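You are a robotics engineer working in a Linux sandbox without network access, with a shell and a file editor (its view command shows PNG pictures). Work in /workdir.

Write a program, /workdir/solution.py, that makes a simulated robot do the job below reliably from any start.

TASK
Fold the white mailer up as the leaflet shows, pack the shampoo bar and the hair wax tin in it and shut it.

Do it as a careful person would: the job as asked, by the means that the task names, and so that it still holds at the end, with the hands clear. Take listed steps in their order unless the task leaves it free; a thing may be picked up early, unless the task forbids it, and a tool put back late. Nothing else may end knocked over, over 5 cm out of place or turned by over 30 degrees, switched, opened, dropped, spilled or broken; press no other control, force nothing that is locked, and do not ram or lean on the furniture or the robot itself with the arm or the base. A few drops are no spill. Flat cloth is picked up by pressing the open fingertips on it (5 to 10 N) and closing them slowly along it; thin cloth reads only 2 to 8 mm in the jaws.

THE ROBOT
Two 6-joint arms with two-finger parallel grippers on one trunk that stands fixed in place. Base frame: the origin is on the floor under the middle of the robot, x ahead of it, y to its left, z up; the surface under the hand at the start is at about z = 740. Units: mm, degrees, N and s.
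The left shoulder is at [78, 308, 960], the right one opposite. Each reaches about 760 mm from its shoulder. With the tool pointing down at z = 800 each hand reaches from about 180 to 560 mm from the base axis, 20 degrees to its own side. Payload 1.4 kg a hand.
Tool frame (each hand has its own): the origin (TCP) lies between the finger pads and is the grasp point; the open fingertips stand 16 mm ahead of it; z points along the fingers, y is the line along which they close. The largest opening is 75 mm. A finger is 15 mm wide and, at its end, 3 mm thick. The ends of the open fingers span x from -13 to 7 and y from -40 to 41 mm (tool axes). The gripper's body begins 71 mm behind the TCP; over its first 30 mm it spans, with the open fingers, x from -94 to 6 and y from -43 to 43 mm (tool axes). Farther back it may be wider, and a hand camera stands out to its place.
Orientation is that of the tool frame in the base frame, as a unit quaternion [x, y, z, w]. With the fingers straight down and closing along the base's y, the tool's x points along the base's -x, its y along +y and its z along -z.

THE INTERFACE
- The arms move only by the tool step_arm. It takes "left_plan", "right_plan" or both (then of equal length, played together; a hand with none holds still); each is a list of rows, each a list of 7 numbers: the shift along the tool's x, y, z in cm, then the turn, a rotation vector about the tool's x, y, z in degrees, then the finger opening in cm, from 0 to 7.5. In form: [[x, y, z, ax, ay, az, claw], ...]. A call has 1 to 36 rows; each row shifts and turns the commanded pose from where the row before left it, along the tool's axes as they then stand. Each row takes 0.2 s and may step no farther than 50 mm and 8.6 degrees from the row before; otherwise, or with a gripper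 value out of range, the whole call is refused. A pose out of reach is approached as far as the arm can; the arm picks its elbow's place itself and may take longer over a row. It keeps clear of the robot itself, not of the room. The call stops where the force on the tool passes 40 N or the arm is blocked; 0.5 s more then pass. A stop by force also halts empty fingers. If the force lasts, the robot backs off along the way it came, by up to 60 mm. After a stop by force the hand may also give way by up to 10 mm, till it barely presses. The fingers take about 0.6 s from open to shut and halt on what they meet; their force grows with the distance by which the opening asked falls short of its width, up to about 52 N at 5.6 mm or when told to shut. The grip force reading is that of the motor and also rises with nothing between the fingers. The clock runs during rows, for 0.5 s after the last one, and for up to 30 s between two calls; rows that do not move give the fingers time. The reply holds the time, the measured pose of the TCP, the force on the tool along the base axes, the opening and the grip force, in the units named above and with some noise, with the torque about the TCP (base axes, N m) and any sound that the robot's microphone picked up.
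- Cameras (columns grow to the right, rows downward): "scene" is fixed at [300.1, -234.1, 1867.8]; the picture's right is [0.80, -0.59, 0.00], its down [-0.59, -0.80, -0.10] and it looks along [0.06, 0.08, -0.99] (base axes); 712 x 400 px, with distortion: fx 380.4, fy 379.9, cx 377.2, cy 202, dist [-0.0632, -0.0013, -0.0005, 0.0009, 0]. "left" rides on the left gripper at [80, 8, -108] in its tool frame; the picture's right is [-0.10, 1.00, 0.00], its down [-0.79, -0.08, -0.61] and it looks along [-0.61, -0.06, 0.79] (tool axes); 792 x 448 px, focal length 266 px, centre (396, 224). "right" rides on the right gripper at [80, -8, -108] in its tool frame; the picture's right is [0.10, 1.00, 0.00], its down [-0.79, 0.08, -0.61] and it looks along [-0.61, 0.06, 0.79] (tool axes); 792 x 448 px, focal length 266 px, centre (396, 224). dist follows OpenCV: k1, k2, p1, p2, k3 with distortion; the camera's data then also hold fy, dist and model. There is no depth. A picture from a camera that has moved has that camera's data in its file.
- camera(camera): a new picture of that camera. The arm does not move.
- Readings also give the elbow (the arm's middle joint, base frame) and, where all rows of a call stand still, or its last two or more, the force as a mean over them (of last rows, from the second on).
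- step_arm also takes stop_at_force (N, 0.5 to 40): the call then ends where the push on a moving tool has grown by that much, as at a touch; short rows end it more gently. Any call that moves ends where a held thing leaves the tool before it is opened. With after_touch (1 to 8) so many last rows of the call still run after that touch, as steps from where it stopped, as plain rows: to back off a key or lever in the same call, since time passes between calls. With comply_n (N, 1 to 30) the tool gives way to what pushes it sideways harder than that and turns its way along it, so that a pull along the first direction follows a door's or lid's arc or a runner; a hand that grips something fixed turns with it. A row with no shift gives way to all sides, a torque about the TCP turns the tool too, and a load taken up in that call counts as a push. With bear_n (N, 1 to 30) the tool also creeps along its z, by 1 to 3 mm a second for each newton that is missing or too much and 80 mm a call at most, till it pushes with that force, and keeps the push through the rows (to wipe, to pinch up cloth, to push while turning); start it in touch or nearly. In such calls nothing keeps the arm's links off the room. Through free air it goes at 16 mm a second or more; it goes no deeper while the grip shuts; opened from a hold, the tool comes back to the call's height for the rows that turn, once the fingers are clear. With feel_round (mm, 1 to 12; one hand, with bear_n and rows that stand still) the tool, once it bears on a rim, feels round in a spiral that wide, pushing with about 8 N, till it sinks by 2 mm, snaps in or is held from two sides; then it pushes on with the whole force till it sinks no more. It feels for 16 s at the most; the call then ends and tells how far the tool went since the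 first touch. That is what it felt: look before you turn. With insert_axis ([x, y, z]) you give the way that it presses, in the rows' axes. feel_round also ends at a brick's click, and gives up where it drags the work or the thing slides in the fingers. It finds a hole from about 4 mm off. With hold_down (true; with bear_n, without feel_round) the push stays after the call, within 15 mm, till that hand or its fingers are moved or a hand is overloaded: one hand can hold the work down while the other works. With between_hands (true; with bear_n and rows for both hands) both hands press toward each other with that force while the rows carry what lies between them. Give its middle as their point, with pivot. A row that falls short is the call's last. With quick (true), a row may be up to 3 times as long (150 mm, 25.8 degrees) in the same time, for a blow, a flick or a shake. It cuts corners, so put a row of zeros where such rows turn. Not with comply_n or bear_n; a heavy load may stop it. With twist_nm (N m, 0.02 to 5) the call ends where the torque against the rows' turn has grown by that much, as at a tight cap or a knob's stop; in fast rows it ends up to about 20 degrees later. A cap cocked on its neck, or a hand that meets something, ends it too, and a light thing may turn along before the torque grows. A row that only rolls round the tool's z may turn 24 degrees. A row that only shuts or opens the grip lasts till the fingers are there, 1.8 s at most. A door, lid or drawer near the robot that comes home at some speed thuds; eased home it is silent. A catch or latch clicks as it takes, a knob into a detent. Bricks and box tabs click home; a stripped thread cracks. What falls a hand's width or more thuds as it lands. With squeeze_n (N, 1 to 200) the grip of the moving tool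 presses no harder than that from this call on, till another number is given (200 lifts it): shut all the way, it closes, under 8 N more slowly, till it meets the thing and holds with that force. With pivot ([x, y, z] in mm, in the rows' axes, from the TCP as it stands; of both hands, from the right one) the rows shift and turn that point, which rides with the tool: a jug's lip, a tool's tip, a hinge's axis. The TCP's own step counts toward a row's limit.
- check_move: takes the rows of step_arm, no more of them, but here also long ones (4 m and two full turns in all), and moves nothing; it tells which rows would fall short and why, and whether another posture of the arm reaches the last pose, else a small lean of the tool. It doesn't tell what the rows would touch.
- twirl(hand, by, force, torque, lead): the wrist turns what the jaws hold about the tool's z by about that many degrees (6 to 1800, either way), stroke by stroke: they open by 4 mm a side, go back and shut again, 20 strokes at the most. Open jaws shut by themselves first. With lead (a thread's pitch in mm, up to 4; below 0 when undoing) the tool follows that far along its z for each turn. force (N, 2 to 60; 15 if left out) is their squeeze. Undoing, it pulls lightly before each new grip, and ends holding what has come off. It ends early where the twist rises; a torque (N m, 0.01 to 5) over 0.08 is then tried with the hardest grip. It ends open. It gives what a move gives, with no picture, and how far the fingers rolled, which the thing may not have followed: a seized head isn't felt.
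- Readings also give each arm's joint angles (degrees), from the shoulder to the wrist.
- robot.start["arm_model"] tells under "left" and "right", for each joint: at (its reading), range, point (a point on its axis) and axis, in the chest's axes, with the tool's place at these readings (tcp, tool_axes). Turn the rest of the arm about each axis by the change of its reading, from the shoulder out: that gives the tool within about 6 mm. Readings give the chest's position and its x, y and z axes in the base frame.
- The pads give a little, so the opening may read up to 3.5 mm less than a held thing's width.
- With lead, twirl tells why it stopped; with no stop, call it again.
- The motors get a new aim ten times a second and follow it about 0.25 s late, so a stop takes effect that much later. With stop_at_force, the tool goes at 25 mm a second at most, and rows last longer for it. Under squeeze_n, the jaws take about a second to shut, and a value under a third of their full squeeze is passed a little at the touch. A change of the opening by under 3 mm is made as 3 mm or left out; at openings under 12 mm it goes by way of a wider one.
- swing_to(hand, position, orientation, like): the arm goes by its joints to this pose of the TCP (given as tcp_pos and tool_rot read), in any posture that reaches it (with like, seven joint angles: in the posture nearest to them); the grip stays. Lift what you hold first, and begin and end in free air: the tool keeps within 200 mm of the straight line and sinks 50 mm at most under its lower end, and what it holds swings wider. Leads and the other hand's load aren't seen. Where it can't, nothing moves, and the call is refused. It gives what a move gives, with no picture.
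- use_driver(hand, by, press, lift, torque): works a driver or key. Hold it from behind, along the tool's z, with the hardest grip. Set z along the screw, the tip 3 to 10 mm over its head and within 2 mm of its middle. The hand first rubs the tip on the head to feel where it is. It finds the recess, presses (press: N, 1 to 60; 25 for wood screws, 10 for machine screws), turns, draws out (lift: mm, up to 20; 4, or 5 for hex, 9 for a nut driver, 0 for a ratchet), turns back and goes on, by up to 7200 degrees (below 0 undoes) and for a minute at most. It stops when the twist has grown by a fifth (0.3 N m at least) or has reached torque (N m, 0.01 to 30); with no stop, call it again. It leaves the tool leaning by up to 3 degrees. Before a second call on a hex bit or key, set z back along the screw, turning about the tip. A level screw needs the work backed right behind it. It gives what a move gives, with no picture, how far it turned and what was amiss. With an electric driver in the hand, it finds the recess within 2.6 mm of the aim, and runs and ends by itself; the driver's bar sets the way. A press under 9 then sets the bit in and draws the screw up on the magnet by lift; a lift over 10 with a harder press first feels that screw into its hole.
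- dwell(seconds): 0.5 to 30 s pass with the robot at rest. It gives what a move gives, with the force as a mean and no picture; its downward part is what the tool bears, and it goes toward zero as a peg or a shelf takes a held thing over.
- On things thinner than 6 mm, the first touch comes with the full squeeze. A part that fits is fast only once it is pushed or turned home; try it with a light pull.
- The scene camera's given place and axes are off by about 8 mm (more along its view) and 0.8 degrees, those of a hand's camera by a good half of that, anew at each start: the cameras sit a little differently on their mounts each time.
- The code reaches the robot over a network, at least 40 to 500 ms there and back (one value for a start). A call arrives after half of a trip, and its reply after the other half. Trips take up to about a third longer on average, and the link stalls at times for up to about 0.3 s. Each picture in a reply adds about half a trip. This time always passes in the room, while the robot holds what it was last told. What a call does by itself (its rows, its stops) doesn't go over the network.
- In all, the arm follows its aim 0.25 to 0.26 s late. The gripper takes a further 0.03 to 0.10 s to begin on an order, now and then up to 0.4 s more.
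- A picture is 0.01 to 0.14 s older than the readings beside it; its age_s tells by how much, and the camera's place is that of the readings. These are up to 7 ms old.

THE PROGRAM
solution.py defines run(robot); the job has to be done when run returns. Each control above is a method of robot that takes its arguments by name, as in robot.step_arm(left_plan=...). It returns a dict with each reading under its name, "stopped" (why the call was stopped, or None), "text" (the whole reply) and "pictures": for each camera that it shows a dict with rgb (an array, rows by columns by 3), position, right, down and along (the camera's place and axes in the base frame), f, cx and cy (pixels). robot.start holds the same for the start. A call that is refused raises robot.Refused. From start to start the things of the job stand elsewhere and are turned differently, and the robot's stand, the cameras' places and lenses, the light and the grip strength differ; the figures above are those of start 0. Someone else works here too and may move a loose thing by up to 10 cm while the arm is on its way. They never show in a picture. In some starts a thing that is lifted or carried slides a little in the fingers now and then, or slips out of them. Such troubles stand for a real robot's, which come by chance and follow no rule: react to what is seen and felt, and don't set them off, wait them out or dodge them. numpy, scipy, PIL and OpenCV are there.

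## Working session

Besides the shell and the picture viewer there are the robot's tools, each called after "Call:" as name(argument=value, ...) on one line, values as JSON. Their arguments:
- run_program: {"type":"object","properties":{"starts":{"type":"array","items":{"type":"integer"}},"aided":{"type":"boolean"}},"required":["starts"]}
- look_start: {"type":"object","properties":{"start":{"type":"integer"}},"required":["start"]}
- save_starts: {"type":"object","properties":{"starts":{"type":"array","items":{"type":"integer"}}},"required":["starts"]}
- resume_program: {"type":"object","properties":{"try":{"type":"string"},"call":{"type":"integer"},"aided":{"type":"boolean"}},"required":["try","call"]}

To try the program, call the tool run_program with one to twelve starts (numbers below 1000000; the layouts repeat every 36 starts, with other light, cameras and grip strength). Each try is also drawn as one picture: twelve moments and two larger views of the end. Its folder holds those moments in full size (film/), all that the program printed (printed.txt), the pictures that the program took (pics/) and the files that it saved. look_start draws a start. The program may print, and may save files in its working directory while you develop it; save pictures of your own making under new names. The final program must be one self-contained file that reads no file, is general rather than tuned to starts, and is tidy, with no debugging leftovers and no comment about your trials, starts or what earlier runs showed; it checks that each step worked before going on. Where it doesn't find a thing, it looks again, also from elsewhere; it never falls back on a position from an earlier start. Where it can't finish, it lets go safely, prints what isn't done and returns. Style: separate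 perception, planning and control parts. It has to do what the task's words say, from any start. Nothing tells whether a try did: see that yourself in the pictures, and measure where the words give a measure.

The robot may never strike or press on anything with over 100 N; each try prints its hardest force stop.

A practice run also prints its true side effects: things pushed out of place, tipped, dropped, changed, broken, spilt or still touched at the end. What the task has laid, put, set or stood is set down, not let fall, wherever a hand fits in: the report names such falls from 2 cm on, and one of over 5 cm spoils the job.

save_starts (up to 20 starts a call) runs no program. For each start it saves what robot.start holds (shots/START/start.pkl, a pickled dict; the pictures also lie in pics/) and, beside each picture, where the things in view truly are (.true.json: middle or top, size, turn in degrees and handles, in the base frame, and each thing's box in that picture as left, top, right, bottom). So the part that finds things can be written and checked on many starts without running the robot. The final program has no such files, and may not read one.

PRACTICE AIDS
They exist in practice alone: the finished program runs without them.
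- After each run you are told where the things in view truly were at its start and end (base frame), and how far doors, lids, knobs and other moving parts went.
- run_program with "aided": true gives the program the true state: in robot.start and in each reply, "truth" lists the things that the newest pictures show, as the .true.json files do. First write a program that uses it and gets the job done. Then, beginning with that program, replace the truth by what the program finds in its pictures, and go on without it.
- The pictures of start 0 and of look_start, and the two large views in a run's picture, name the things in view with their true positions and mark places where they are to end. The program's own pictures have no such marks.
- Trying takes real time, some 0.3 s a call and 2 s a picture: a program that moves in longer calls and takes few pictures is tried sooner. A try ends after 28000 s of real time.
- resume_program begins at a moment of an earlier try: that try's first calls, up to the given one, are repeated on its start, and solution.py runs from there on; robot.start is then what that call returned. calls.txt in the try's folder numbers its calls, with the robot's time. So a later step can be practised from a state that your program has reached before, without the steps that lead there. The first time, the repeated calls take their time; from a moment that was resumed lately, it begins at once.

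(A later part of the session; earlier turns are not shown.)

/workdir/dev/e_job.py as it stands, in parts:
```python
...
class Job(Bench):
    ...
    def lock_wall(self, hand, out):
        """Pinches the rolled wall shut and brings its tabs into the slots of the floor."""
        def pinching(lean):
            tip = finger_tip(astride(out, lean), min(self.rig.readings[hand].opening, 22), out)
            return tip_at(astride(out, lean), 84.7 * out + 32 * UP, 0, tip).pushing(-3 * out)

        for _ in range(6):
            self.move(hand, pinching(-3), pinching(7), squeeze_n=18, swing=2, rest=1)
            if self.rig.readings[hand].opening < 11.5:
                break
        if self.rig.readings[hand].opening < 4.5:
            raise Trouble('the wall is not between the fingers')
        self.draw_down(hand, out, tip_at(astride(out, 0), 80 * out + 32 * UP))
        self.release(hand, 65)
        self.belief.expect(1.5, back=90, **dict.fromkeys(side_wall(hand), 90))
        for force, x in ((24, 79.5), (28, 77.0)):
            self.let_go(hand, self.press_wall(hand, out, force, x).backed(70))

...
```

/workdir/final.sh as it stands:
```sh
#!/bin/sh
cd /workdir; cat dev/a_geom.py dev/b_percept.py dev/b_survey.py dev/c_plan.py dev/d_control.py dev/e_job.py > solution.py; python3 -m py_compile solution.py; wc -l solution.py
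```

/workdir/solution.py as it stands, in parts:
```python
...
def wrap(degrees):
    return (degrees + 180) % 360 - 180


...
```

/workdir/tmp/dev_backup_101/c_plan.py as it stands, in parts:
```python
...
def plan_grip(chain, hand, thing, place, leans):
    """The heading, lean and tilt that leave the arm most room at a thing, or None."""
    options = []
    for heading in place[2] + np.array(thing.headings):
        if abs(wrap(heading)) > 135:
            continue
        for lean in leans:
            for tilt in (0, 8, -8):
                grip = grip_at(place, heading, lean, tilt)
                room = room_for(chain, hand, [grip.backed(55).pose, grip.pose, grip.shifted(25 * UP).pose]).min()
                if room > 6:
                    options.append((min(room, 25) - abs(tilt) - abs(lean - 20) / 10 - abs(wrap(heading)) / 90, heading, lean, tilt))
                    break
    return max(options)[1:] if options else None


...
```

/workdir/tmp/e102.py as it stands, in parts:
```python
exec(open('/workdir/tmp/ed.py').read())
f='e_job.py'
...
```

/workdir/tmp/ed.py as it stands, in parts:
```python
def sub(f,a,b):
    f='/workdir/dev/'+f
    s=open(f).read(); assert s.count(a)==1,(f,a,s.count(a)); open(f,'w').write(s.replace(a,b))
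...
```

Call:
run_program(starts=[212,218,152,157,210,221], aided=true)

```text
start 212: the program ran to its end; ended at 1138 s after 609 calls; force stops 0; side effects: none; picture: runs/104_start212/film.png
truly, at the start (base frame, mm): white mailer middle [401.0, 131.0, 741.0], turned -74.0 degrees; shampoo bar middle [530.0, 534.0, 750.0], turned -167.0 degrees; white mailer inside top [405.0, 132.0, 743.0], turned -74.0 degrees; hair wax tin middle [529.0, -151.0, 749.0], turned 48.0 degrees; white mailer left inner wall middle [352.0, 305.0, 741.0], turned to -0.0 degrees (shut 90.0, open 0.0); white mailer left wall top middle [361.0, 274.0, 741.0], turned to -0.0 degrees (shut 90.0, open 0.0); white mailer left front ear middle [296.0, 208.0, 741.0], turned to -0.0 degrees (shut 90.0, open 0.0); white mailer left outer wall middle [370.0, 241.0, 741.0], turned to -0.0 degrees (shut 90.0, open 0.0); white mailer left back ear middle [451.0, 252.0, 741.0], turned to 0.0 degrees (shut 90.0, open 0.0); white mailer right inner wall middle [450.0, -43.0, 741.0], turned to -0.0 degrees (shut 90.0, open 0.0)
truly, at the end (base frame, mm): white mailer left wall top middle [418.0, 80.0, 802.0], turned to 93.9 degrees (shut 90.0, open 0.0); white mailer right wall top middle [419.0, -81.0, 802.0], turned to 94.0 degrees (shut 90.0, open 0.0); white mailer left outer wall middle [418.0, 83.0, 772.0], turned to 89.6 degrees (shut 90.0, open 0.0); white mailer right outer wall middle [419.0, -84.0, 772.0], turned to 89.6 degrees (shut 90.0, open 0.0); white mailer left inner wall middle [419.0, 76.0, 772.0], turned to 85.4 degrees (shut 90.0, open 0.0); white mailer left lid wing middle [420.0, 72.0, 778.0], turned to 89.0 degrees (shut 90.0, open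 0.0); white mailer right inner wall middle [419.0, -77.0, 772.0], turned to 85.3 degrees (shut 90.0, open 0.0); white mailer right lid wing middle [421.0, -73.0, 778.0], turned to 89.0 degrees (shut 90.0, open 0.0); white mailer lid middle [419.0, 0.0, 800.0], turned to 91.5 degrees (shut 90.0, open 0.0); white mailer front wall middle [367.0, -1.0, 772.0], turned to 89.3 degrees (shut 90.0, open 0.0); white mailer back wall middle [470.0, 0.0, 772.0], turned to 91.1 degrees (shut 90.0, open 0.0)
truly, parts that move: white mailer left inner wall turns from 90 (shut) to 0 (open) degrees: -0 at the start, -0 to 116.9 on the way, 85.4 at the end; white mailer left wall top turns from 90 (shut) to 0 (open) degrees: -0 at the start, -0 to 95.1 on the way, 93.9 at the end; white mailer left front ear turns from 90 (shut) to 0 (open) degrees: -0 at the start, -27.9 to 169.8 on the way, 89.5 at the end; white mailer left outer wall turns from 90 (shut) to 0 (open) degrees: -0 at the start, -0 to 90.6 on the way, 89.6 at the end; white mailer left back ear turns from 90 (shut) to 0 (open) degrees: 0 at the start, -14.2 to 170.4 on the way, 89.5 at the end; white mailer right inner wall turns from 90 (shut) to 0 (open) degrees: -0 at the start, -0 to 111.5 on the way, 85.3 at the end; white mailer left lid wing turns from 90 (shut) to 0 (open) degrees: 0 at the start, 0 to 143.1 on the way, 89 at the end; white mailer front wall turns from 90 (shut) to 0 (open) degrees: 0 at the start, 0 to 146.6 on the way, 89.3 at the end
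Trouble when trying to raise the front wall: the front wall does not stand.

start 218: the program ran to its end; ended at 1193 s after 579 calls; force stops 0; side effects: none; picture: runs/104_start218/film.png
truly, at the start (base frame, mm): white mailer middle [476.0, 48.0, 741.0], turned -56.0 degrees; shampoo bar middle [521.0, 404.0, 750.0], turned 46.0 degrees; white mailer inside top [480.0, 51.0, 743.0], turned -56.0 degrees; hair wax tin middle [539.0, -269.0, 749.0], turned -123.0 degrees; white mailer left inner wall middle [374.0, 198.0, 741.0], turned to -0.0 degrees (shut 90.0, open 0.0); white mailer left wall top middle [393.0, 171.0, 741.0], turned to -0.0 degrees (shut 90.0, open 0.0)
truly, at the end (base frame, mm): white mailer left wall top middle [413.0, 80.0, 802.0], turned to 93.9 degrees (shut 90.0, open 0.0); white mailer right wall top middle [414.0, -81.0, 802.0], turned to 94.0 degrees (shut 90.0, open 0.0); white mailer left outer wall middle [413.0, 83.0, 772.0], turned to 89.6 degrees (shut 90.0, open 0.0); white mailer left inner wall middle [413.0, 76.0, 772.0], turned to 85.4 degrees (shut 90.0, open 0.0); white mailer left lid wing middle [414.0, 72.0, 778.0], turned to 89.0 degrees (shut 90.0, open 0.0); white mailer right outer wall middle [414.0, -84.0, 772.0], turned to 89.6 degrees (shut 90.0, open 0.0); white mailer right inner wall middle [414.0, -77.0, 772.0], turned to 85.3 degrees (shut 90.0, open 0.0); white mailer right lid wing middle [415.0, -73.0, 778.0], turned to 90.4 degrees (shut 90.0, open 0.0); white mailer lid middle [414.0, -1.0, 800.0], turned to 91.5 degrees (shut 90.0, open 0.0); white mailer front wall middle [361.0, -1.0, 772.0], turned to 89.3 degrees (shut 90.0, open 0.0); white mailer back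 wall middle [464.0, 0.0, 772.0], turned to 91.1 degrees (shut 90.0, open 0.0)
truly, parts that move: white mailer left inner wall turns from 90 (shut) to 0 (open) degrees: -0 at the start, -0 to 112.5 on the way, 85.4 at the end; white mailer left wall top turns from 90 (shut) to 0 (open) degrees: -0 at the start, -0 to 97 on the way, 93.9 at the end; white mailer left outer wall turns from 90 (shut) to 0 (open) degrees: -0 at the start, -0 to 90.5 on the way, 89.6 at the end; white mailer left back ear turns from 90 (shut) to 0 (open) degrees: 0 at the start, -20.8 to 163.7 on the way, 89.4 at the end; white mailer left front ear turns from 90 (shut) to 0 (open) degrees: -0 at the start, -13.2 to 162.7 on the way, 89.4 at the end; white mailer left lid wing turns from 90 (shut) to 0 (open) degrees: 0 at the start, 0 to 148.8 on the way, 89 at the end; white mailer right front ear turns from 90 (shut) to 0 (open) degrees: -0 at the start, -13.2 to 163.4 on the way, 89.5 at the end; white mailer back wall turns from 90 (shut) to 0 (open) degrees: -0 at the start, -0 to 143.9 on the way, 91.1 at the end

start 152: the program ran to its end; ended at 1269 s after 580 calls; force stops 0; side effects: none; picture: runs/104_start152/film.png
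truly, at the start (base frame, mm): white mailer middle [409.0, 152.0, 741.0], turned 38.0 degrees; shampoo bar middle [612.0, 349.0, 750.0], turned 52.0 degrees; white mailer inside top [407.0, 155.0, 743.0], turned 38.0 degrees; hair wax tin middle [521.0, -376.0, 749.0], turned -35.0 degrees; white mailer tuck flap middle [263.0, 341.0, 741.0], turned to -0.0 degrees (shut 90.0, open 0.0); white mailer right lid wing middle [384.0, 338.0, 741.0], turned to 0.0 degrees (shut 90.0, open 0.0); white mailer lid middle [310.0, 280.0, 741.0], turned to -0.0 degrees (shut 90.0, open 0.0); white mailer right back ear middle [441.0, 278.0, 741.0], turned to 0.0 degrees (shut 90.0, open 0.0); white mailer left lid wing middle [235.0, 222.0, 741.0], turned to 0.0 degrees (shut 90.0, open 0.0); white mailer back wall middle [359.0, 217.0, 741.0], turned to -0.0 degrees (shut 90.0, open 0.0)
truly, at the end (base frame, mm): white mailer right wall top middle [412.0, -84.0, 802.0], turned to 94.1 degrees (shut 90.0, open 0.0); white mailer left wall top middle [411.0, 77.0, 802.0], turned to 93.8 degrees (shut 90.0, open 0.0); white mailer right outer wall middle [412.0, -87.0, 772.0], turned to 89.6 degrees (shut 90.0, open 0.0); white mailer left outer wall middle [411.0, 80.0, 772.0], turned to 89.6 degrees (shut 90.0, open 0.0); white mailer right inner wall middle [412.0, -80.0, 772.0], turned to 85.3 degrees (shut 90.0, open 0.0); white mailer right lid wing middle [413.0, -76.0, 778.0], turned to 89.0 degrees (shut 90.0, open 0.0); white mailer left inner wall middle [411.0, 73.0, 772.0], turned to 85.5 degrees (shut 90.0, open 0.0); white mailer left lid wing middle [413.0, 69.0, 778.0], turned to 89.0 degrees (shut 90.0, open 0.0); white mailer lid middle [412.0, -3.0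, 800.0], turned to 91.4 degrees (shut 90.0, open 0.0); white mailer front wall middle [360.0, -4.0, 772.0], turned to 89.3 degrees (shut 90.0, open 0.0); white mailer back wall middle [462.0, -3.0, 772.0], turned to 91.1 degrees (shut 90.0, open 0.0)
truly, parts that move: white mailer tuck flap turns from 90 (shut) to 0 (open) degrees: -0 at the start, -2 to 124.1 on the way, 88.2 at the end; white mailer right lid wing turns from 90 (shut) to 0 (open) degrees: 0 at the start, -1.7 to 146.1 on the way, 89 at the end; white mailer lid turns from 90 (shut) to 0 (open) degrees: -0 at the start, -19.7 to 91.5 on the way, 91.4 at the end; white mailer right back ear turns from 90 (shut) to 0 (open) degrees: 0 at the start, -22.7 to 167 on the way, 89.5 at the end; white mailer left lid wing turns from 90 (shut) to 0 (open) degrees: 0 at the start, 0 to 149.2 on the way, 89 at the end; white mailer back wall turns from 90 (shut) to 0 (open) degrees: -0 at the start, -0 to 144.6 on the way, 91.1 at the end; white mailer left back ear turns from 90 (shut) to 0 (open) degrees: 0 at the start, -22.7 to 165.7 on the way, 89.8 at the end; white mailer right outer wall turns from 90 (shut) to 0 (open) degrees: -0 at the start, -0 to 90.4 on the way, 89.6 at the end

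start 157: the program ran to its end; ended at 1042 s after 544 calls; force stops 0; side effects: none; picture: runs/104_start157/film.png
truly, at the start (base frame, mm): white mailer middle [433.0, -151.0, 741.0], turned 106.0 degrees; shampoo bar middle [445.0, 366.0, 750.0], turned -110.0 degrees; white mailer inside top [429.0, -152.0, 743.0], turned 106.0 degrees; hair wax tin middle [395.0, -441.0, 749.0], turned 124.0 degrees; white mailer left back ear middle [385.0, -272.0, 741.0], turned to 0.0 degrees (shut 90.0, open 0.0); white mailer left lid wing middle [304.0, -287.0, 741.0], turned to 0.0 degrees (shut 90.0, open 0.0); white mailer left outer wall middle [465.0, -260.0, 741.0], turned to -0.0 degrees (shut 90.0, open 0.0); white mailer left wall top middle [475.0, -292.0, 741.0], turned to -0.0 degrees (shut 90.0, open 0.0); white mailer back wall middle [354.0, -174.0, 741.0], turned to -0.0 degrees (shut 90.0, open 0.0); white mailer lid middle [277.0, -197.0, 741.0], turned to -0.0 degrees (shut 90.0, open 0.0); white mailer left inner wall middle [484.0, -324.0, 741.0], turned to -0.0 degrees (shut 90.0, open 0.0); white mailer tuck flap middle [204.0, -218.0, 741.0], turned to -0.0 degrees (shut 90.0, open 0.0); white mailer left front ear middle [539.0, -226.0, 741.0], turned to -0.0 degrees (shut 90.0, open 0.0); white mailer right lid wing middle [250.0, -106.0, 741.0], turned to 0.0 degrees (shut 90.0, open 0.0); white mailer right back ear middle [327.0, -75.0, 741.0], turned to 0.0 degrees (shut 90.0, open 0.0); white mailer front wall middle [511.0, -128.0, 741.0], turned to 0.0 degrees (shut 90.0, open 0.0)
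truly, at the end (base frame, mm): white mailer left wall top middle [410.0, 82.0, 802.0], turned to 94.0 degrees (shut 90.0, open 0.0); white mailer right wall top middle [412.0, -78.0, 802.0], turned to 94.0 degrees (shut 90.0, open 0.0); white mailer right outer wall middle [412.0, -81.0, 772.0], turned to 89.6 degrees (shut 90.0, open 0.0); white mailer left outer wall middle [410.0, 86.0, 772.0], turned to 89.6 degrees (shut 90.0, open 0.0); white mailer right inner wall middle [412.0, -74.0, 772.0], turned to 85.3 degrees (shut 90.0, open 0.0); white mailer left inner wall middle [410.0, 79.0, 772.0], turned to 85.3 degrees (shut 90.0, open 0.0); white mailer right lid wing middle [414.0, -70.0, 778.0], turned to 89.0 degrees (shut 90.0, open 0.0); white mailer left lid wing middle [411.0, 75.0, 778.0], turned to 89.3 degrees (shut 90.0, open 0.0); white mailer lid middle [411.0, 2.0, 800.0], turned to 91.5 degrees (shut 90.0, open 0.0); white mailer front wall middle [359.0, 1.0, 772.0], turned to 89.3 degrees (shut 90.0, open 0.0); white mailer back wall middle [462.0, 3.0, 772.0], turned to 91.1 degrees (shut 90.0, open 0.0)
truly, parts that move: white mailer left back ear turns from 90 (shut) to 0 (open) degrees: 0 at the start, -21 to 162.2 on the way, 89.4 at the end; white mailer left lid wing turns from 90 (shut) to 0 (open) degrees: 0 at the start, -1.6 to 150.9 on the way, 89.3 at the end; white mailer left outer wall turns from 90 (shut) to 0 (open) degrees: -0 at the start, -0 to 90.5 on the way, 89.6 at the end; white mailer left wall top turns from 90 (shut) to 0 (open) degrees: -0 at the start, -0 to 97.6 on the way, 94 at the end; white mailer back wall turns from 90 (shut) to 0 (open) degrees: -0 at the start, -0 to 144 on the way, 91.1 at the end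; white mailer lid turns from 90 (shut) to 0 (open) degrees: -0 at the start, -22 to 91.5 on the way, 91.5 at the end; white mailer left inner wall turns from 90 (shut) to 0 (open) degrees: -0 at the start, -0 to 113.7 on the way, 85.3 at the end; white mailer tuck flap turns from 90 (shut) to 0 (open) degrees: -0 at the start, -1.2 to 116.3 on the way, 88.1 at the end

start 210: the program ran to its end; ended at 1210 s after 576 calls; force stops 0; side effects: none; picture: runs/104_start210/film.png
truly, at the start (base frame, mm): white mailer middle [441.0, -21.0, 741.0], turned 136.0 degrees; shampoo bar middle [308.0, 391.0, 750.0], turned -159.0 degrees; white mailer inside top [438.0, -24.0, 743.0], turned 136.0 degrees; hair wax tin middle [443.0, -283.0, 749.0], turned 4.0 degrees; white mailer right inner wall middle [311.0, 105.0, 741.0], turned to -0.0 degrees (shut 90.0, open 0.0); white mailer right wall top middle [334.0, 82.0, 741.0], turned to -0.0 degrees (shut 90.0, open 0.0); white mailer right lid wing middle [260.0, -72.0, 741.0], turned to 0.0 degrees (shut 90.0, open 0.0); white mailer right outer wall middle [359.0, 59.0, 741.0], turned to -0.0 degrees (shut 90.0, open 0.0); white mailer lid middle [327.0, -137.0, 741.0], turned to -0.0 degrees (shut 90.0, open 0.0); white mailer tuck flap middle [274.0, -192.0, 741.0], turned to -0.0 degrees (shut 90.0, open 0.0); white mailer right front ear middle [423.0, 108.0, 741.0], turned to -0.0 degrees (shut 90.0, open 0.0); white mailer right back ear middle [311.0, -7.0, 741.0], turned to 0.0 degrees (shut 90.0, open 0.0); white mailer back wall middle [383.0, -80.0, 741.0], turned to -0.0 degrees (shut 90.0, open 0.0); white mailer left lid wing middle [395.0, -203.0, 741.0], turned to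 0.0 degrees (shut 90.0, open 0.0); white mailer front wall middle [497.0, 38.0, 741.0], turned to 0.0 degrees (shut 90.0, open 0.0); white mailer left back ear middle [458.0, -150.0, 741.0], turned to 0.0 degrees (shut 90.0, open 0.0)
truly, at the end (base frame, mm): white mailer left wall top middle [418.0, 90.0, 802.0], turned to 93.9 degrees (shut 90.0, open 0.0); white mailer right wall top middle [418.0, -71.0, 802.0], turned to 94.2 degrees (shut 90.0, open 0.0); white mailer left outer wall middle [418.0, 93.0, 772.0], turned to 89.6 degrees (shut 90.0, open 0.0); white mailer left inner wall middle [418.0, 86.0, 772.0], turned to 85.4 degrees (shut 90.0, open 0.0); white mailer left lid wing middle [420.0, 82.0, 778.0], turned to 89.0 degrees (shut 90.0, open 0.0); white mailer right outer wall middle [418.0, -74.0, 772.0], turned to 89.6 degrees (shut 90.0, open 0.0); white mailer right inner wall middle [418.0, -67.0, 772.0], turned to 85.1 degrees (shut 90.0, open 0.0); white mailer right lid wing middle [419.0, -62.0, 778.0], turned to 89.8 degrees (shut 90.0, open 0.0); white mailer lid middle [419.0, 10.0, 800.0], turned to 91.5 degrees (shut 90.0, open 0.0); white mailer front wall middle [366.0, 10.0, 772.0], turned to 89.3 degrees (shut 90.0, open 0.0); white mailer tuck flap middle [369.0, 10.0, 771.0], turned to 88.1 degrees (shut 90.0, open 0.0); white mailer back wall middle [469.0, 9.0, 772.0], turned to 91.0 degrees (shut 90.0, open 0.0)
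truly, parts that move: white mailer right inner wall turns from 90 (shut) to 0 (open) degrees: -0 at the start, -0 to 114.5 on the way, 85.1 at the end; white mailer right wall top turns from 90 (shut) to 0 (open) degrees: -0 at the start, -0 to 98.8 on the way, 94.2 at the end; white mailer right lid wing turns from 90 (shut) to 0 (open) degrees: 0 at the start, 0 to 151.5 on the way, 89.8 at the end; white mailer right outer wall turns from 90 (shut) to 0 (open) degrees: -0 at the start, -0 to 90.4 on the way, 89.6 at the end; white mailer lid turns from 90 (shut) to 0 (open) degrees: -0 at the start, -21.1 to 91.5 on the way, 91.5 at the end; white mailer tuck flap turns from 90 (shut) to 0 (open) degrees: -0 at the start, -1.2 to 110 on the way, 88.1 at the end; white mailer right front ear turns from 90 (shut) to 0 (open) degrees: -0 at the start, -6.7 to 161.4 on the way, 89.8 at the end; white mailer right back ear turns from 90 (shut) to 0 (open) degrees: 0 at the start, -23 to 170.8 on the way, 90.6 at the end

start 221: the program ran to its end; ended at 1139 s after 600 calls; force stops 0; side effects: none; picture: runs/104_start221/film.png
truly, at the start (base frame, mm): white mailer middle [383.0, -21.0, 741.0], turned -159.0 degrees; shampoo bar middle [275.0, 219.0, 750.0], turned 174.0 degrees; white mailer inside top [384.0, -25.0, 743.0], turned -159.0 degrees; hair wax tin middle [477.0, -337.0, 749.0], turned 152.0 degrees; white mailer right lid wing middle [352.0, -206.0, 741.0], turned to 0.0 degrees (shut 90.0, open 0.0); white mailer right back ear middle [315.0, -133.0, 741.0], turned to 0.0 degrees (shut 90.0, open 0.0); white mailer lid middle [440.0, -173.0, 741.0], turned to -0.0 degrees (shut 90.0, open 0.0); white mailer tuck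 flap middle [467.0, -245.0, 741.0], turned to -0.0 degrees (shut 90.0, open 0.0); white mailer back wall middle [412.0, -98.0, 741.0], turned to -0.0 degrees (shut 90.0, open 0.0); white mailer right front ear middle [258.0, 18.0, 741.0], turned to -0.0 degrees (shut 90.0, open 0.0); white mailer front wall middle [354.0, 55.0, 741.0], turned to 0.0 degrees (shut 90.0, open 0.0); white mailer right outer wall middle [276.0, -62.0, 741.0], turned to -0.0 degrees (shut 90.0, open 0.0); white mailer right wall top middle [244.0, -74.0, 741.0], turned to -0.0 degrees (shut 90.0, open 0.0); white mailer right inner wall middle [213.0, -85.0, 741.0], turned to -0.0 degrees (shut 90.0, open 0.0); white mailer left lid wing middle [528.0, -140.0, 741.0], turned to 0.0 degrees (shut 90.0, open 0.0); white mailer left front ear middle [450.0, 91.0, 741.0], turned to -0.0 degrees (shut 90.0, open 0.0)
truly, at the end (base frame, mm): white mailer left wall top middle [420.0, 84.0, 802.0], turned to 93.9 degrees (shut 90.0, open 0.0); white mailer right wall top middle [421.0, -77.0, 802.0], turned to 94.1 degrees (shut 90.0, open 0.0); white mailer left outer wall middle [420.0, 87.0, 772.0], turned to 89.6 degrees (shut 90.0, open 0.0); white mailer left inner wall middle [420.0, 80.0, 772.0], turned to 85.4 degrees (shut 90.0, open 0.0); white mailer left lid wing middle [422.0, 76.0, 778.0], turned to 89.0 degrees (shut 90.0, open 0.0); white mailer right outer wall middle [421.0, -80.0, 772.0], turned to 89.6 degrees (shut 90.0, open 0.0); white mailer right inner wall middle [421.0, -73.0, 772.0], turned to 85.2 degrees (shut 90.0, open 0.0); white mailer right lid wing middle [422.0, -68.0, 778.0], turned to 91.1 degrees (shut 90.0, open 0.0); white mailer lid middle [421.0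, 3.0, 800.0], turned to 91.5 degrees (shut 90.0, open 0.0); white mailer front wall middle [369.0, 3.0, 772.0], turned to 89.3 degrees (shut 90.0, open 0.0); white mailer back wall middle [472.0, 4.0, 772.0], turned to 91.1 degrees (shut 90.0, open 0.0)
truly, parts that move: white mailer right lid wing turns from 90 (shut) to 0 (open) degrees: 0 at the start, -0.4 to 153.8 on the way, 91.1 at the end; white mailer right back ear turns from 90 (shut) to 0 (open) degrees: 0 at the start, -20.2 to 168.7 on the way, 90.1 at the end; white mailer lid turns from 90 (shut) to 0 (open) degrees: -0 at the start, -21.5 to 91.5 on the way, 91.5 at the end; white mailer tuck flap turns from 90 (shut) to 0 (open) degrees: -0 at the start, -1.3 to 119.8 on the way, 88.1 at the end; white mailer back wall turns from 90 (shut) to 0 (open) degrees: -0 at the start, -0 to 143.7 on the way, 91.1 at the end; white mailer right front ear turns from 90 (shut) to 0 (open) degrees: -0 at the start, -13.7 to 168.2 on the way, 90 at the end; white mailer front wall turns from 90 (shut) to 0 (open) degrees: 0 at the start, 0 to 141.5 on the way, 89.3 at the end; white mailer right outer wall turns from 90 (shut) to 0 (open) degrees: -0 at the start, -0 to 90.4 on the way, 89.6 at the end
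```

```bash
cd /workdir; for r in 212 218 210 221; do echo "-- $r"; grep "S .*\(fetch\|pack\):\|put_in:.*w61 | .*[a-z]\|G .* pack:\|TROUBLE" runs/104_start$r/log.txt | sed 's/ F\[[^]]*\]//; s/\(top\|inner\)[LR]=[0-9\/]*//g' | cut -c1-130; done; for r in 152 157; do echo "-- $r"; awk '/==== .* pack the thing on the left/{p=1} /==== .* pack the thing on the right/{p=0} p' runs/104_start$r/log.txt | grep "put_in\|pack:\|tow_back\|let_go\|TROUBLE" | sed 's/\(top\|inner\)[LR]=[0-9\/]*//g' | cut -c1-130; done
```

```text
-- 212
#### TROUBLE 146 Trouble('the front wall does not stand')
  S 429 fetch:1654 bar l [410 181 177] true [411 181 771 180 0]
432 t834 put_in:1673 l[31 -1 15] d[0 -1 0] w61 | bar[420 -35 753 179 0]
  G 435-437 pack:1697 slr 0.92/694 0.3s B[416 1 -90] err[-4.9 3.0 0.8]     | 
  S 438 pack:1698 bar lsr [412 -30 181] true [420 -35 753 179 0]
  S 459 fetch:1654 tin r [409 -182 0] true [406 -185 773 47 0]
462 t875 put_in:1673 r[-30 0 14] d[1 -1 -0] w61 | bar[421 -37 753 179 0] tin[418 30 752 48 0]
  G 465-467 pack:1697 slr 0.93/708 0.3s B[416 0 -90] err[-5.7 3.2 0.1]     | 
  S 468 pack:1698 tin rsl [413 34 0] true [418 30 752 48 0]
-- 218
  S 403 fetch:1654 bar l [412 184 0] true [411 180 773 -1 0]
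406 t859 put_in:1673 l[32 -3 15] d[1 -0 1] w61 | box[411 -2 741 -91 0] bar[415 -33 753 -1 0]
  G 409-411 pack:1697 slr 0.88/698 0.3s B[411 3 -90] err[0.1 4.4 1.1]     | 
  S 412 pack:1698 bar lsr [412 -27 359] true [415 -33 753 -1 0]
  S 433 fetch:1654 tin r [403 -179 0] true [396 -183 772 -122 1]
436 t907 put_in:1673 r[-30 3 14] d[1 -1 0] w61 | bar[416 -36 753 0 0] tin[408 31 752 -121 0]
  G 439-441 pack:1697 slr 0.87/682 0.3s B[411 2 -90] err[-0.5 5.2 0.4]     | 
  S 444 pack:1698 tin rsl [408 36 0] true [408 31 752 -121 0]
-- 210
  S 398 fetch:1654 bar l [409 184 175] true [418 190 772 178 1]
401 t871 put_in:1673 l[30 -2 16] d[-1 1 1] w61 | bar[424 -23 753 178 0]
  G 404-406 pack:1697 slr 0.88/662 0.3s B[408 5 -91] err[-10.4 -4.3 -0.6]     | 
  S 407 pack:1698 bar lsr [411 -27 179] true [424 -23 753 178 0]
  S 426 fetch:1654 tin r [400 -176 0] true [408 -172 772 4 1]
429 t918 put_in:1673 r[-32 3 14] d[-1 1 -0] w61 | tin[420 44 752 4 0]
  G 432-434 pack:1697 slr 0.87/667 0.3s B[407 4 -91] err[-11.0 -4.7 -0.6]     | 
  S 437 pack:1698 tin rsl [408 39 0] true [420 44 752 4 0]
-- 221
  S 420 fetch:1654 bar l [412 178 162] true [424 184 771 179 4]
423 t821 put_in:1673 l[33 -1 17] d[2 2 3] w61 | bar[429 -34 753 178 0]
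  G 426-428 pack:1697 slr 0.87/716 0.3s B[409 7 -90] err[-13.6 4.5 -0.2]     | 
  S 429 pack:1698 bar lsr [412 -28 179] true [429 -33 753 178 0]
  S 446 fetch:1654 tin r [407 -173 0] true [412 -178 773 153 1]
449 t862 put_in:1673 r[-30 -1 15] d[1 1 1] w61 | box[422 3 741 -90 0] tin[420 36 752 153 0]
  G 452-454 pack:1697 slr 0.88/717 0.3s B[409 7 -90] err[-13.0 4.2 -0.2]     | 
  S 456 pack:1698 tin rsl [407 39 0] true [420 36 752 153 0]
-- 152
392 t878 put_in:1670 l[33 -8 88] d[0 1 2] F[-5 -6 -1] w51 | bar[391 -33 833 -1 14]
393 t882 put_in:1671 l[32 -0 22] d[1 3 8] F[-1 -2 4] w51 | box[407 -5 741 -90 0] bar[398 -31 770 -6 23]
394 t884 put_in:1673 l[32 -0 22] d[1 3 7] F[-0 -1 3] w61 | bar[397 -34 753 -1 0]
395 t890 put_in:1675 l[-97 -20 88] d[0 1 2] F[2 2 -1] w61 | 
396 t892 put_in:1676 l[-341 -84 179] d[-1 -2 -1] F[0 -2 -0] w73 | 
  G 397-399 pack:1697 slr 0.87/717 0.3s B[410 -5 -90] err[3.0 -1.0 -0.3]     | 
  S 401 pack:1698 bar lsr [400 -35 1] true [397 -34 753 -1 0]
406 t910 tow_back:1684 r[31 -11 88] d[1 1 -0] F[4 -3 -2] w0 | 
  G 407-407 tow_back:1684 r 0.62/191 0.1s B[410 -6 -90] err[3.3 -2.3 -0.1]     | 
408 t912 tow_back:1684 r[31 -12 88] d[1 -0 -0] F[-3 4 -1] w0 | 
409 t917 tow_back:1686 r[33 4 23] d[3 -2 0] F[2 -5 8] w0 | bar[412 -33 753 -1 0]
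410 t919 let_go:1434 r[32 6 34] d[2 -0 -1] F[-2 2 -3] w0 | 
411 t922 let_go:1435 r[140 -11 88] d[0 1 -0] F[-1 2 0] w0 | 
412 t926 let_go:1434 l[-80 8 76] d[-0 -1 -0] F[-0 0 -2] w0 | 
413 t928 let_go:1435 l[-110 -26 117] d[-1 1 1] F[2 3 -0] w0 | 
414 t931 tow_back:1689 l[-346 -81 179] d[0 -0 -1] F[0 -1 -0] w75 r[335 -83 179] d[1 -3 -1] F[-0 -1 -0] w75 | 
  G 415-417 pack:1697 slr 0.88/713 0.3s B[411 -7 -90] err[3.1 -1.9 -0.1]     | 
  S 418 pack:1698 bar lsr [412 -32 358] true [413 -33 753 -1 0]
-- 157
374 t746 put_in:1670 l[34 -9 86] d[1 -0 0] F[-4 -4 0] w51 | bar[397 -32 827 180 13]
375 t749 put_in:1671 l[35 1 25] d[4 4 11] F[-3 -4 5] w51 | box[408 2 741 -90 0] bar[407 -32 767 177 20]
376 t751 put_in:1673 l[33 -0 17] d[2 3 2] F[-0 -0 2] w61 | bar[405 -33 753 177 0]
377 t756 put_in:1675 l[-97 -21 85] d[-0 0 -1] F[2 2 -1] w61 | 
378 t759 put_in:1676 l[-336 -74 178] d[2 -1 -2] F[1 -3 -1] w75 | 
  G 379-381 pack:1697 slr 0.88/728 0.3s B[405 1 -90] err[-2.1 -1.7 -0.2]     | 
  S 382 pack:1698 bar lsr [400 -32 178] true [405 -32 753 177 0]
```

```bash
cd /workdir && for r in 212 218 210 221 152 157; do echo "-- $r"; awk '/==== .* fold the left wall/{p=1} /==== .* pack the thing on the left/{p=0} p' runs/104_start$r/log.txt | grep "press_wall.*F\[[-0-9]* [-0-9]* [123][0-9]\]\|G .*press_wall" | sed 's/press_wall:[0-9]*//; s/B\[[^]]*\] err\[[^]]*\]//' | cut -c1-110; done
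```

```text
-- 212
  G 281-281  l 0.92/139 0.1s  topL=90/80 innerL=90/100 | 
283 t527  l[-80 -5 55] d[-0 -13 -9] F[2 4 22] w0 | topL=90 innerL=89
  G 287-287  l 0.88/144 0.1s   | 
290 t542  l[-76 -8 51] d[1 -16 -13] F[3 5 24] w0 | topL=95 innerL=85
  G 391-391  r 0.79/134 0.1s  topR=90/84 innerR=90/96 innerL=90/85 topL=90/94 | 
394 t766  r[84 -1 55] d[4 -9 -9] F[2 -2 23] w0 | topR=94 innerR=85
  G 398-398  r 0.77/138 0.1s  topR=90/94 innerR=90/85 innerL=90/85 topL=90/94 | 
403 t783  r[83 -3 55] d[6 -11 -9] F[2 -3 29] w0 | 
-- 218
  G 268-268  l 0.88/157 0.1s  topL=90/81 innerL=90/98 | 
271 t549  l[-84 -2 52] d[-5 -10 -12] F[-1 -1 22] w0 | topL=94 innerL=85
  G 275-275  l 0.83/143 0.1s  topL=90/94 innerL=90/85 | 
277 t564  l[-83 -2 51] d[-6 -10 -13] F[-1 -2 27] w0 | 
  G 365-365  r 0.75/135 0.1s  topR=90/82 innerR=90/97 innerL=90/85 topL=90/94 | 
370 t787  r[86 -3 56] d[7 -11 -8] F[3 -4 26] w0 | topR=94 innerR=85
  G 374-374  r 0.76/137 0.1s  topR=90/94 innerR=90/85 innerL=90/85 topL=90/94 | 
376 t802  r[86 0 55] d[9 -8 -9] F[3 -5 29] w0 | 
-- 210
  G 260-260  l 0.91/150 0.1s  topL=90/81 innerL=90/98 | 
264 t549  l[-83 -5 52] d[-3 -13 -12] F[-1 -1 22] w0 | topL=94 innerL=85
  G 268-268  l 0.88/154 0.1s  topL=90/94 innerL=90/85 | 
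270 t564  l[-80 -5 51] d[-3 -13 -13] F[1 3 28] w0 | 
  G 364-364  r 0.84/137 0.1s  topR=90/80 innerR=90/99 innerL=90/85 topL=90/94 | 
366 t801  r[87 -2 54] d[7 -10 -10] F[2 -1 24] w0 | 
  G 370-370  r 0.83/133 0.1s  topR=90/80 innerR=90/99 innerL=90/85 topL=90/94 | 
373 t817  r[84 -3 52] d[7 -11 -12] F[-0 2 26] w0 | topR=94 innerR=85
-- 221
  G 262-262  l 0.90/156 0.1s  topL=90/83 innerL=90/96 | 
265 t496  l[-84 -4 52] d[-5 -12 -12] F[-1 -3 24] w0 | topL=94 innerL=85
  G 269-269  l 0.91/154 0.1s  topL=90/94 innerL=90/85 | 
271 t510  l[-81 -4 51] d[-4 -12 -13] F[0 -1 27] w0 | 
  G 362-362  r 0.83/130 0.1s  topR=90/81 innerR=90/98 innerL=90/85 topL=90/94 | 
365 t722  r[82 -3 53] d[3 -11 -11] F[-1 3 22] w0 | topR=95 innerR=84
  G 369-369  r 0.83/133 0.1s  topR=90/95 innerR=90/84 innerL=90/85 topL=90/94 | 
372 t738  r[81 -6 52] d[4 -14 -12] F[1 -1 25] w0 | 
-- 152
  G 256-256  l 0.88/159 0.1s  topL=90/80 innerL=90/99 | 
258 t552  l[-86 0 54] d[-7 -8 -10] F[-0 2 22] w0 | topL=94 innerL=85 back=89
  G 262-262  l 0.86/164 0.1s  topL=90/94 innerL=90/85 | 
264 t567  l[-82 -1 47] d[-5 -9 -17] F[0 0 23] w0 | 
  G 358-358  r 0.79/128 0.1s  topR=90/81 innerR=90/98 innerL=90/85 topL=90/95 | 
360 t810  r[86 -1 55] d[6 -9 -9] F[4 -5 25] w0 | topR=94 innerR=85
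  G 364-364  r 0.76/131 0.1s  topR=90/94 innerR=90/85 innerL=90/85 topL=90/95 | 
367 t828  r[86 0 54] d[9 -8 -10] F[2 -6 29] w0 | 
-- 157
  G 240-240  l 0.91/156 0.1s  topL=90/80 innerL=90/99 | 
242 t463  l[-84 -3 54] d[-5 -11 -10] F[1 1 22] w0 | topL=94 innerL=85
  G 246-246  l 0.88/161 0.1s  topL=90/94 innerL=90/85 | 
248 t477  l[-81 -5 53] d[-4 -13 -11] F[0 2 28] w0 | 
  G 341-341  r 0.83/131 0.1s  topR=90/81 innerR=90/98 innerL=90/85 topL=90/94 | 
343 t690  r[84 -2 54] d[4 -10 -10] F[1 -1 23] w0 | topR=94 innerR=85
  G 347-347  r 0.79/139 0.1s  topR=90/94 innerR=90/85 innerL=90/85 topL=90/94 | 
349 t703  r[83 -3 54] d[6 -11 -10] F[3 -5 28] w0 | 
```

```bash
cd /workdir && sed -n '/def raise_front/,/def face_front/p' dev/e_job.py; awk '/==== .* raise the front wall/{p=1} /==== .* turn the mailer/{p=0} p' runs/104_start212/log.txt | cut -c1-150 | head -44
```

```text
    def raise_front(self):
        holder, pusher, near = self.sides()
        x = 20 * near[0]
        stroke = Stroke('front', 39, x, lambda angle: hand_axes(Y, np.interp(angle, [90, 130], [48, 57]), near), {})
        way, first = over_lid(near), self.angle('front') - 15
        if first < 15:
            angles = self.belief.angles()
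            R = frame(-panel_axes('tuck', angles)[0] * np.cos(0.4) - near * np.sin(0.4), near)
            grip = tip_at(R, on_panel('tuck', [0, 243, 0], angles), 30)
            self.place(holder, grip.backed(60).shifted(60 * Y), grip.backed(45), grip, within=2)
            self.pinch(holder, grip, 15)
            self.approach(pusher, tip_at(stroke.axes(0), [x, -140, 25]), within=3)
            tipped = [grip.opened(0).within(about(-X, a, np.array([0, 53, 0]))) for a in (10, 20, 30)]
            self.move(holder, *tipped, step=10)
            self.belief.move_box(self.frame() @ hom(t=5 * Y), 0, 0)
            self.get_under(pusher, stroke, 112, look=False)
            self.move(holder, *tipped[1::-1], grip.opened(0), step=10)
            self.move(holder, grip, rest=2)
            self.belief.expect(3, back=angles['back'] - 2)
            way[0], first = grip.backed(35), 20
        else:
            self.approach(pusher, stroke.aim(first).shifted(-50 * Y + 30 * UP), stroke.aim(first))
        self.glance(pusher, 'scene', slid=5, front=max(first - 14, self.angle('front')))
        R = turn(X, 5) @ self.inside_axes(near)
        self.hold(holder, R, (x, 23), *way, tip_at(R, [x, 8, 70]), force=24)
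        self.glance(pusher)
        self.move(pusher, *stroke.aims(min(first, 60), 70, 280, 250), step=8)
        self.belief.expect(5, frontearL=-5, frontearR=-5)
        self.set_upright(pusher, stroke, 70, 150)
        self.move(pusher, self.aim(pusher).shifted(-50 * Y + 30 * UP), free=True)
        self.let_go(holder, tip_at(R, [x, 8, 70]), *over_lid(near)[::-1])
        self.park(*HANDS)
        self.glance(*CAMERAS)

    def grip_front(self, hand, R, x, height, *via, squeeze=30):
        """Takes the front wall between the fingers, which open the wider the more it leans.
        Returns that grip, and the one for the wall upright, for which R gives the tool's axes."""
        lean = 90 - self.angle('front')
        upright = tip_at(R, [x, -51.5, height])
        grip = upright.within(about(X, lean, np.array([0, -51.5, CARD / 2])))
        wide = grip.opened(np.interp(lean, [4, 10], [30, 46]))
        self.approach(hand, *via, wide.backed(42).shifted(35 * UP), wide.backed(42), within=3)
        self.place(hand, wide, within=2)
        self.pinch(hand, grip, squeeze)
        return grip, upright

    def slide_mailer(self, goal):
        """Takes the front wall between the fingers and slides the mailer round to a goal."""
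        turning = wrap(yaw_of(goal) - yaw_of(self.frame()))
        hand = 'right' if turning > 0 else 'left'
        near = -SIDE[hand] * X
        way = over_lid(near) if abs(turning) > 40 else []
        grip, _ = self.grip_front(hand, self.inside_axes(near), 20 * near[0], 40, *way, squeeze=25)
        now = self.frame()
        held = inv(self.rig.tool(hand)) @ now
        self.rig.move(hand, *[grip.within(blend(now, goal, u)) for u in np.linspace(0, 1, 9)[1:]], step=12, swing=5)
        self.belief.move_box(self.rig.tool(hand) @ held, 4, 3)
        self.release(hand, 60, 10)
        self.park(hand)
        self.glance(*CAMERAS, slid=2)

    def face_front(self, within=12, askew=4):
==== 117 t199 raise the front wall
118 t205 raise_front:1809 l[-0 47 194] d[-0 1 2] F[1 -1 2] w30 | 
119 t207 pinch:1439 l[-0 47 190] d[-0 1 -2] F[5 -6 3] w3 | 
120 t208 raise_front:1811 r[-24 -139 25] d[-4 1 -0] F[1 0 2] w0 | 
  G 121-121 raise_front:1811 r 0.90/136 0.1s B[400 -0 -2] err[-7.1 1.9 0.7]  | 
122 t210 raise_front:1811 r[-20 -140 25] d[0 -0 -0] F[5 -1 -3] w0 | 
123 t213 raise_front:1813 l[-2 143 170] d[-2 -0 -0] F[3 -2 1] w3 | box[408 3 756 -3 16] back=71
124 t214 get_under:1743 r[-19 -143 32] d[1 -1 -2] F[1 -1 -2] w0 | 
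125 t215 get_under:1744 r[-18 -126 7] d[2 0 -0] F[-1 -1 2] w0 | 
126 t216 get_under:1744 r[-18 -126 7] d[2 0 -0] F[1 0 -2] w0 | 
127 t218 get_under:1744 r[-20 -126 8] d[-0 -0 1] F[5 -0 -2] w0 | 
128 t219 get_under:1744 r[-21 -126 7] d[-1 0 -0] F[-3 -0 3] w0 | 
129 t222 get_under:1745 r[-19 -89 2] d[1 1 0] F[-4 -1 3] w0 | 
130 t225 raise_front:1816 l[-2 48 191] d[-2 2 -2] F[-5 7 -3] w3 | box[408 5 751 -3 10] back=93
131 t226 raise_front:1817 l[-2 47 191] d[-2 1 -1] F[-2 3 -1] w30 | back=90
  G 132-133 raise_front:1822 rs 0.89/254 0.2s B[400 9 -2] err[-7.8 2.8 0.6] front=8/1 back=81/90 | 
134 t231 hold:1429 l[-18 21 14] d[2 -2 -1] F[0 -2 1] w0 | box[408 8 749 -3 9] back=82
  G 135-135 hold:1429 l 0.58/67 0.1s B[402 5 -1] err[-6.4 -2.7 2.0] front=17/1 | 
136 t233 hold:1429 l[-22 24 14] d[-2 1 -1] F[-0 -0 3] w0 | 
137 t234 hold:1429 l[-21 24 14] d[-1 1 -1] F[1 -1 0] w0 | 
138 t235 hold:1429 l[-20 23 15] d[0 0 0] F[2 -3 -1] w0 | 
139 t239 hold:1430 l[-33 25 -5] d[-13 2 -8] F[0 -2 21] w0 | box[408 7 741 -3 0] front=20
  G 140-140 raise_front:1825 r 0.77/95 0.1s B[401 6 -1] err[-6.8 -1.1 2.0]  | 
141 t243 raise_front:1826 r[-21 -66 37] d[-1 2 0] F[-0 -5 -3] w0 | front=64
142 t246 bend:1454 r[-21 -39 1] d[-1 -21 -22] F[-3 -9 4] w0 | box[407 16 741 -3 0] front=56
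144 t257 set_upright:1752 r[-22 -73 33] d[-2 -1 -2] F[1 0 1] w0 | front=48
  G 145-146 set_upright:1753 rs 0.90/276 1.4s B[400 14 -2] err[-6.6 -1.7 0.6]  | 
#### TROUBLE 146 Trouble('the front wall does not stand')
147 t263 withdraw:1390 l[-27 21 2] d[7 -1 8] F[5 -4 3] w0 | 
148 t264 withdraw:1390 l[-28 25 3] d[7 2 8] F[0 0 4] w16 | 
149 t266 withdraw:1390 l[-56 21 51] d[1 4 1] F[1 -1 -2] w16 | box[407 19 743 -3 2] front=42
150 t268 withdraw:1390 l[-58 16 149] d[-1 1 0] F[0 0 -1] w16 | 
151 t270 withdraw:1390 l[-60 16 245] d[-1 1 -0] F[-1 -1 -1] w16 | 
152 t272 withdraw:1393 l[-82 321 254] d[2 -2 -1] F[-2 -0 -3] w75 | 
153 t274 withdraw:1393 l[-86 324 181] d[-1 1 1] F[2 -1 1] w75 | 
154 t275 withdraw:1390 r[-19 -84 32] d[0 0 -0] F[1 1 0] w0 | 
155 t276 withdraw:1390 r[-21 -85 30] d[-2 -1 -2] F[-0 -0 0] w16 | box[407 25 744 -4 3]
156 t278 withdraw:1390 r[-19 -128 73] d[-2 0 0] F[-1 1 -1] w16 | box[407 24 741 -4 0] front=39 back=79
157 t280 withdraw:1390 r[-20 -133 165] d[-2 -1 2] F[0 -0 -1] w16 | 
158 t282 withdraw:1390 r[-13 -140 246] d[1 0 1] F[-0 -1 -1] w16 | 
159 t284 withdraw:1393 r[-55 -358 256] d[0 -1 1] F[-4 -0 -4] w75 | 
160 t286 withdraw:1393 r[-54 -357 178] d[1 0 -2] F[0 1 2] w75 | 
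  G 161-163 attempt:2214 slr 0.80/567 0.3s B[400 24 -3] err[-7.4 -0.5 0.7]  | 
164 t290 raise_front:1821 r[-18 -88 15] d[2 0 -0] F[4 0 -3] w0 | 
```

```bash
cd /workdir && python3 - <<'EOF'
exec(open('/workdir/tmp/ed.py').read())
sub('e_job.py','((24, 79.5), (28, 77.0))','((24, 79.0), (28, 76.5))')
sub('c_plan.py','''                    options.append((min(room, 25) - abs(tilt) - abs(lean - 20) / 10 - abs(wrap(heading)) / 90, heading, lean, tilt))
''','''                    ease = min(room, 25) - abs(tilt) - abs(lean - 20) / 10 - abs(wrap(heading)) / 90
                    options.append((ease, heading, lean, tilt))
''')
EOF
./final.sh; awk 'length>130{print FILENAME": "FNR": "length}' solution.py; grep -n "open(\|pickle\|truth\|debug\|TODO" solution.py; python3 -m pyflakes solution.py 2>&1 | head; head -24 solution.py; grep -n "^ *#" solution.py; cp solution.py tmp/final_105.py; rm -rf tmp/dev_backup_105; cp -r dev tmp/dev_backup_105; md5sum solution.py
```

```text
2232 solution.py
python3.13: No module named pyflakes
"""Folds a roll-end mailer from its flat blank, packs two things in it and shuts it, with two arms."""
import contextlib
import copy
import re
from collections import deque
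from functools import partial

import cv2
import numpy as np
from scipy.spatial.transform import Rotation

HANDS = ('left', 'right')
CAMERAS = ('scene', *HANDS)
OTHER = {'left': 'right', 'right': 'left'}
SIDE = {'left': 1, 'right': -1}
X, Y, UP = np.eye(3)
TIP = np.array([3.0, 0.0, 16.0])


class Trouble(Exception):
    """Something did not go as planned."""


# ---------------------------------------------------------------- geometry
24:# ---------------------------------------------------------------- geometry
113:# ---------------------------------------------------------------- the mailer
114:# Its frame: origin in the middle of the floor panel, x to its right, y toward the lid, z up.
186:# ---------------------------------------------------------------- the arms
276:# ---------------------------------------------------------------- perception
893:# ---------------------------------------------------------------- planning
894:# Aims are made in the mailer's frame, with z counted from the table.
1134:# ---------------------------------------------------------------- control
1500:# ---------------------------------------------------------------- the job
1511:    # ---- getting to know the table
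1546:    # ---- handling the things
1705:    # ---- front and back walls, with the lid to one side of the robot
1871:    # ---- side walls, with the front to the robot
2043:    # ---- the lid
2175:    # ---- the whole
5a153ee95c916bdd50d68c47c18bb6ea  solution.py
```

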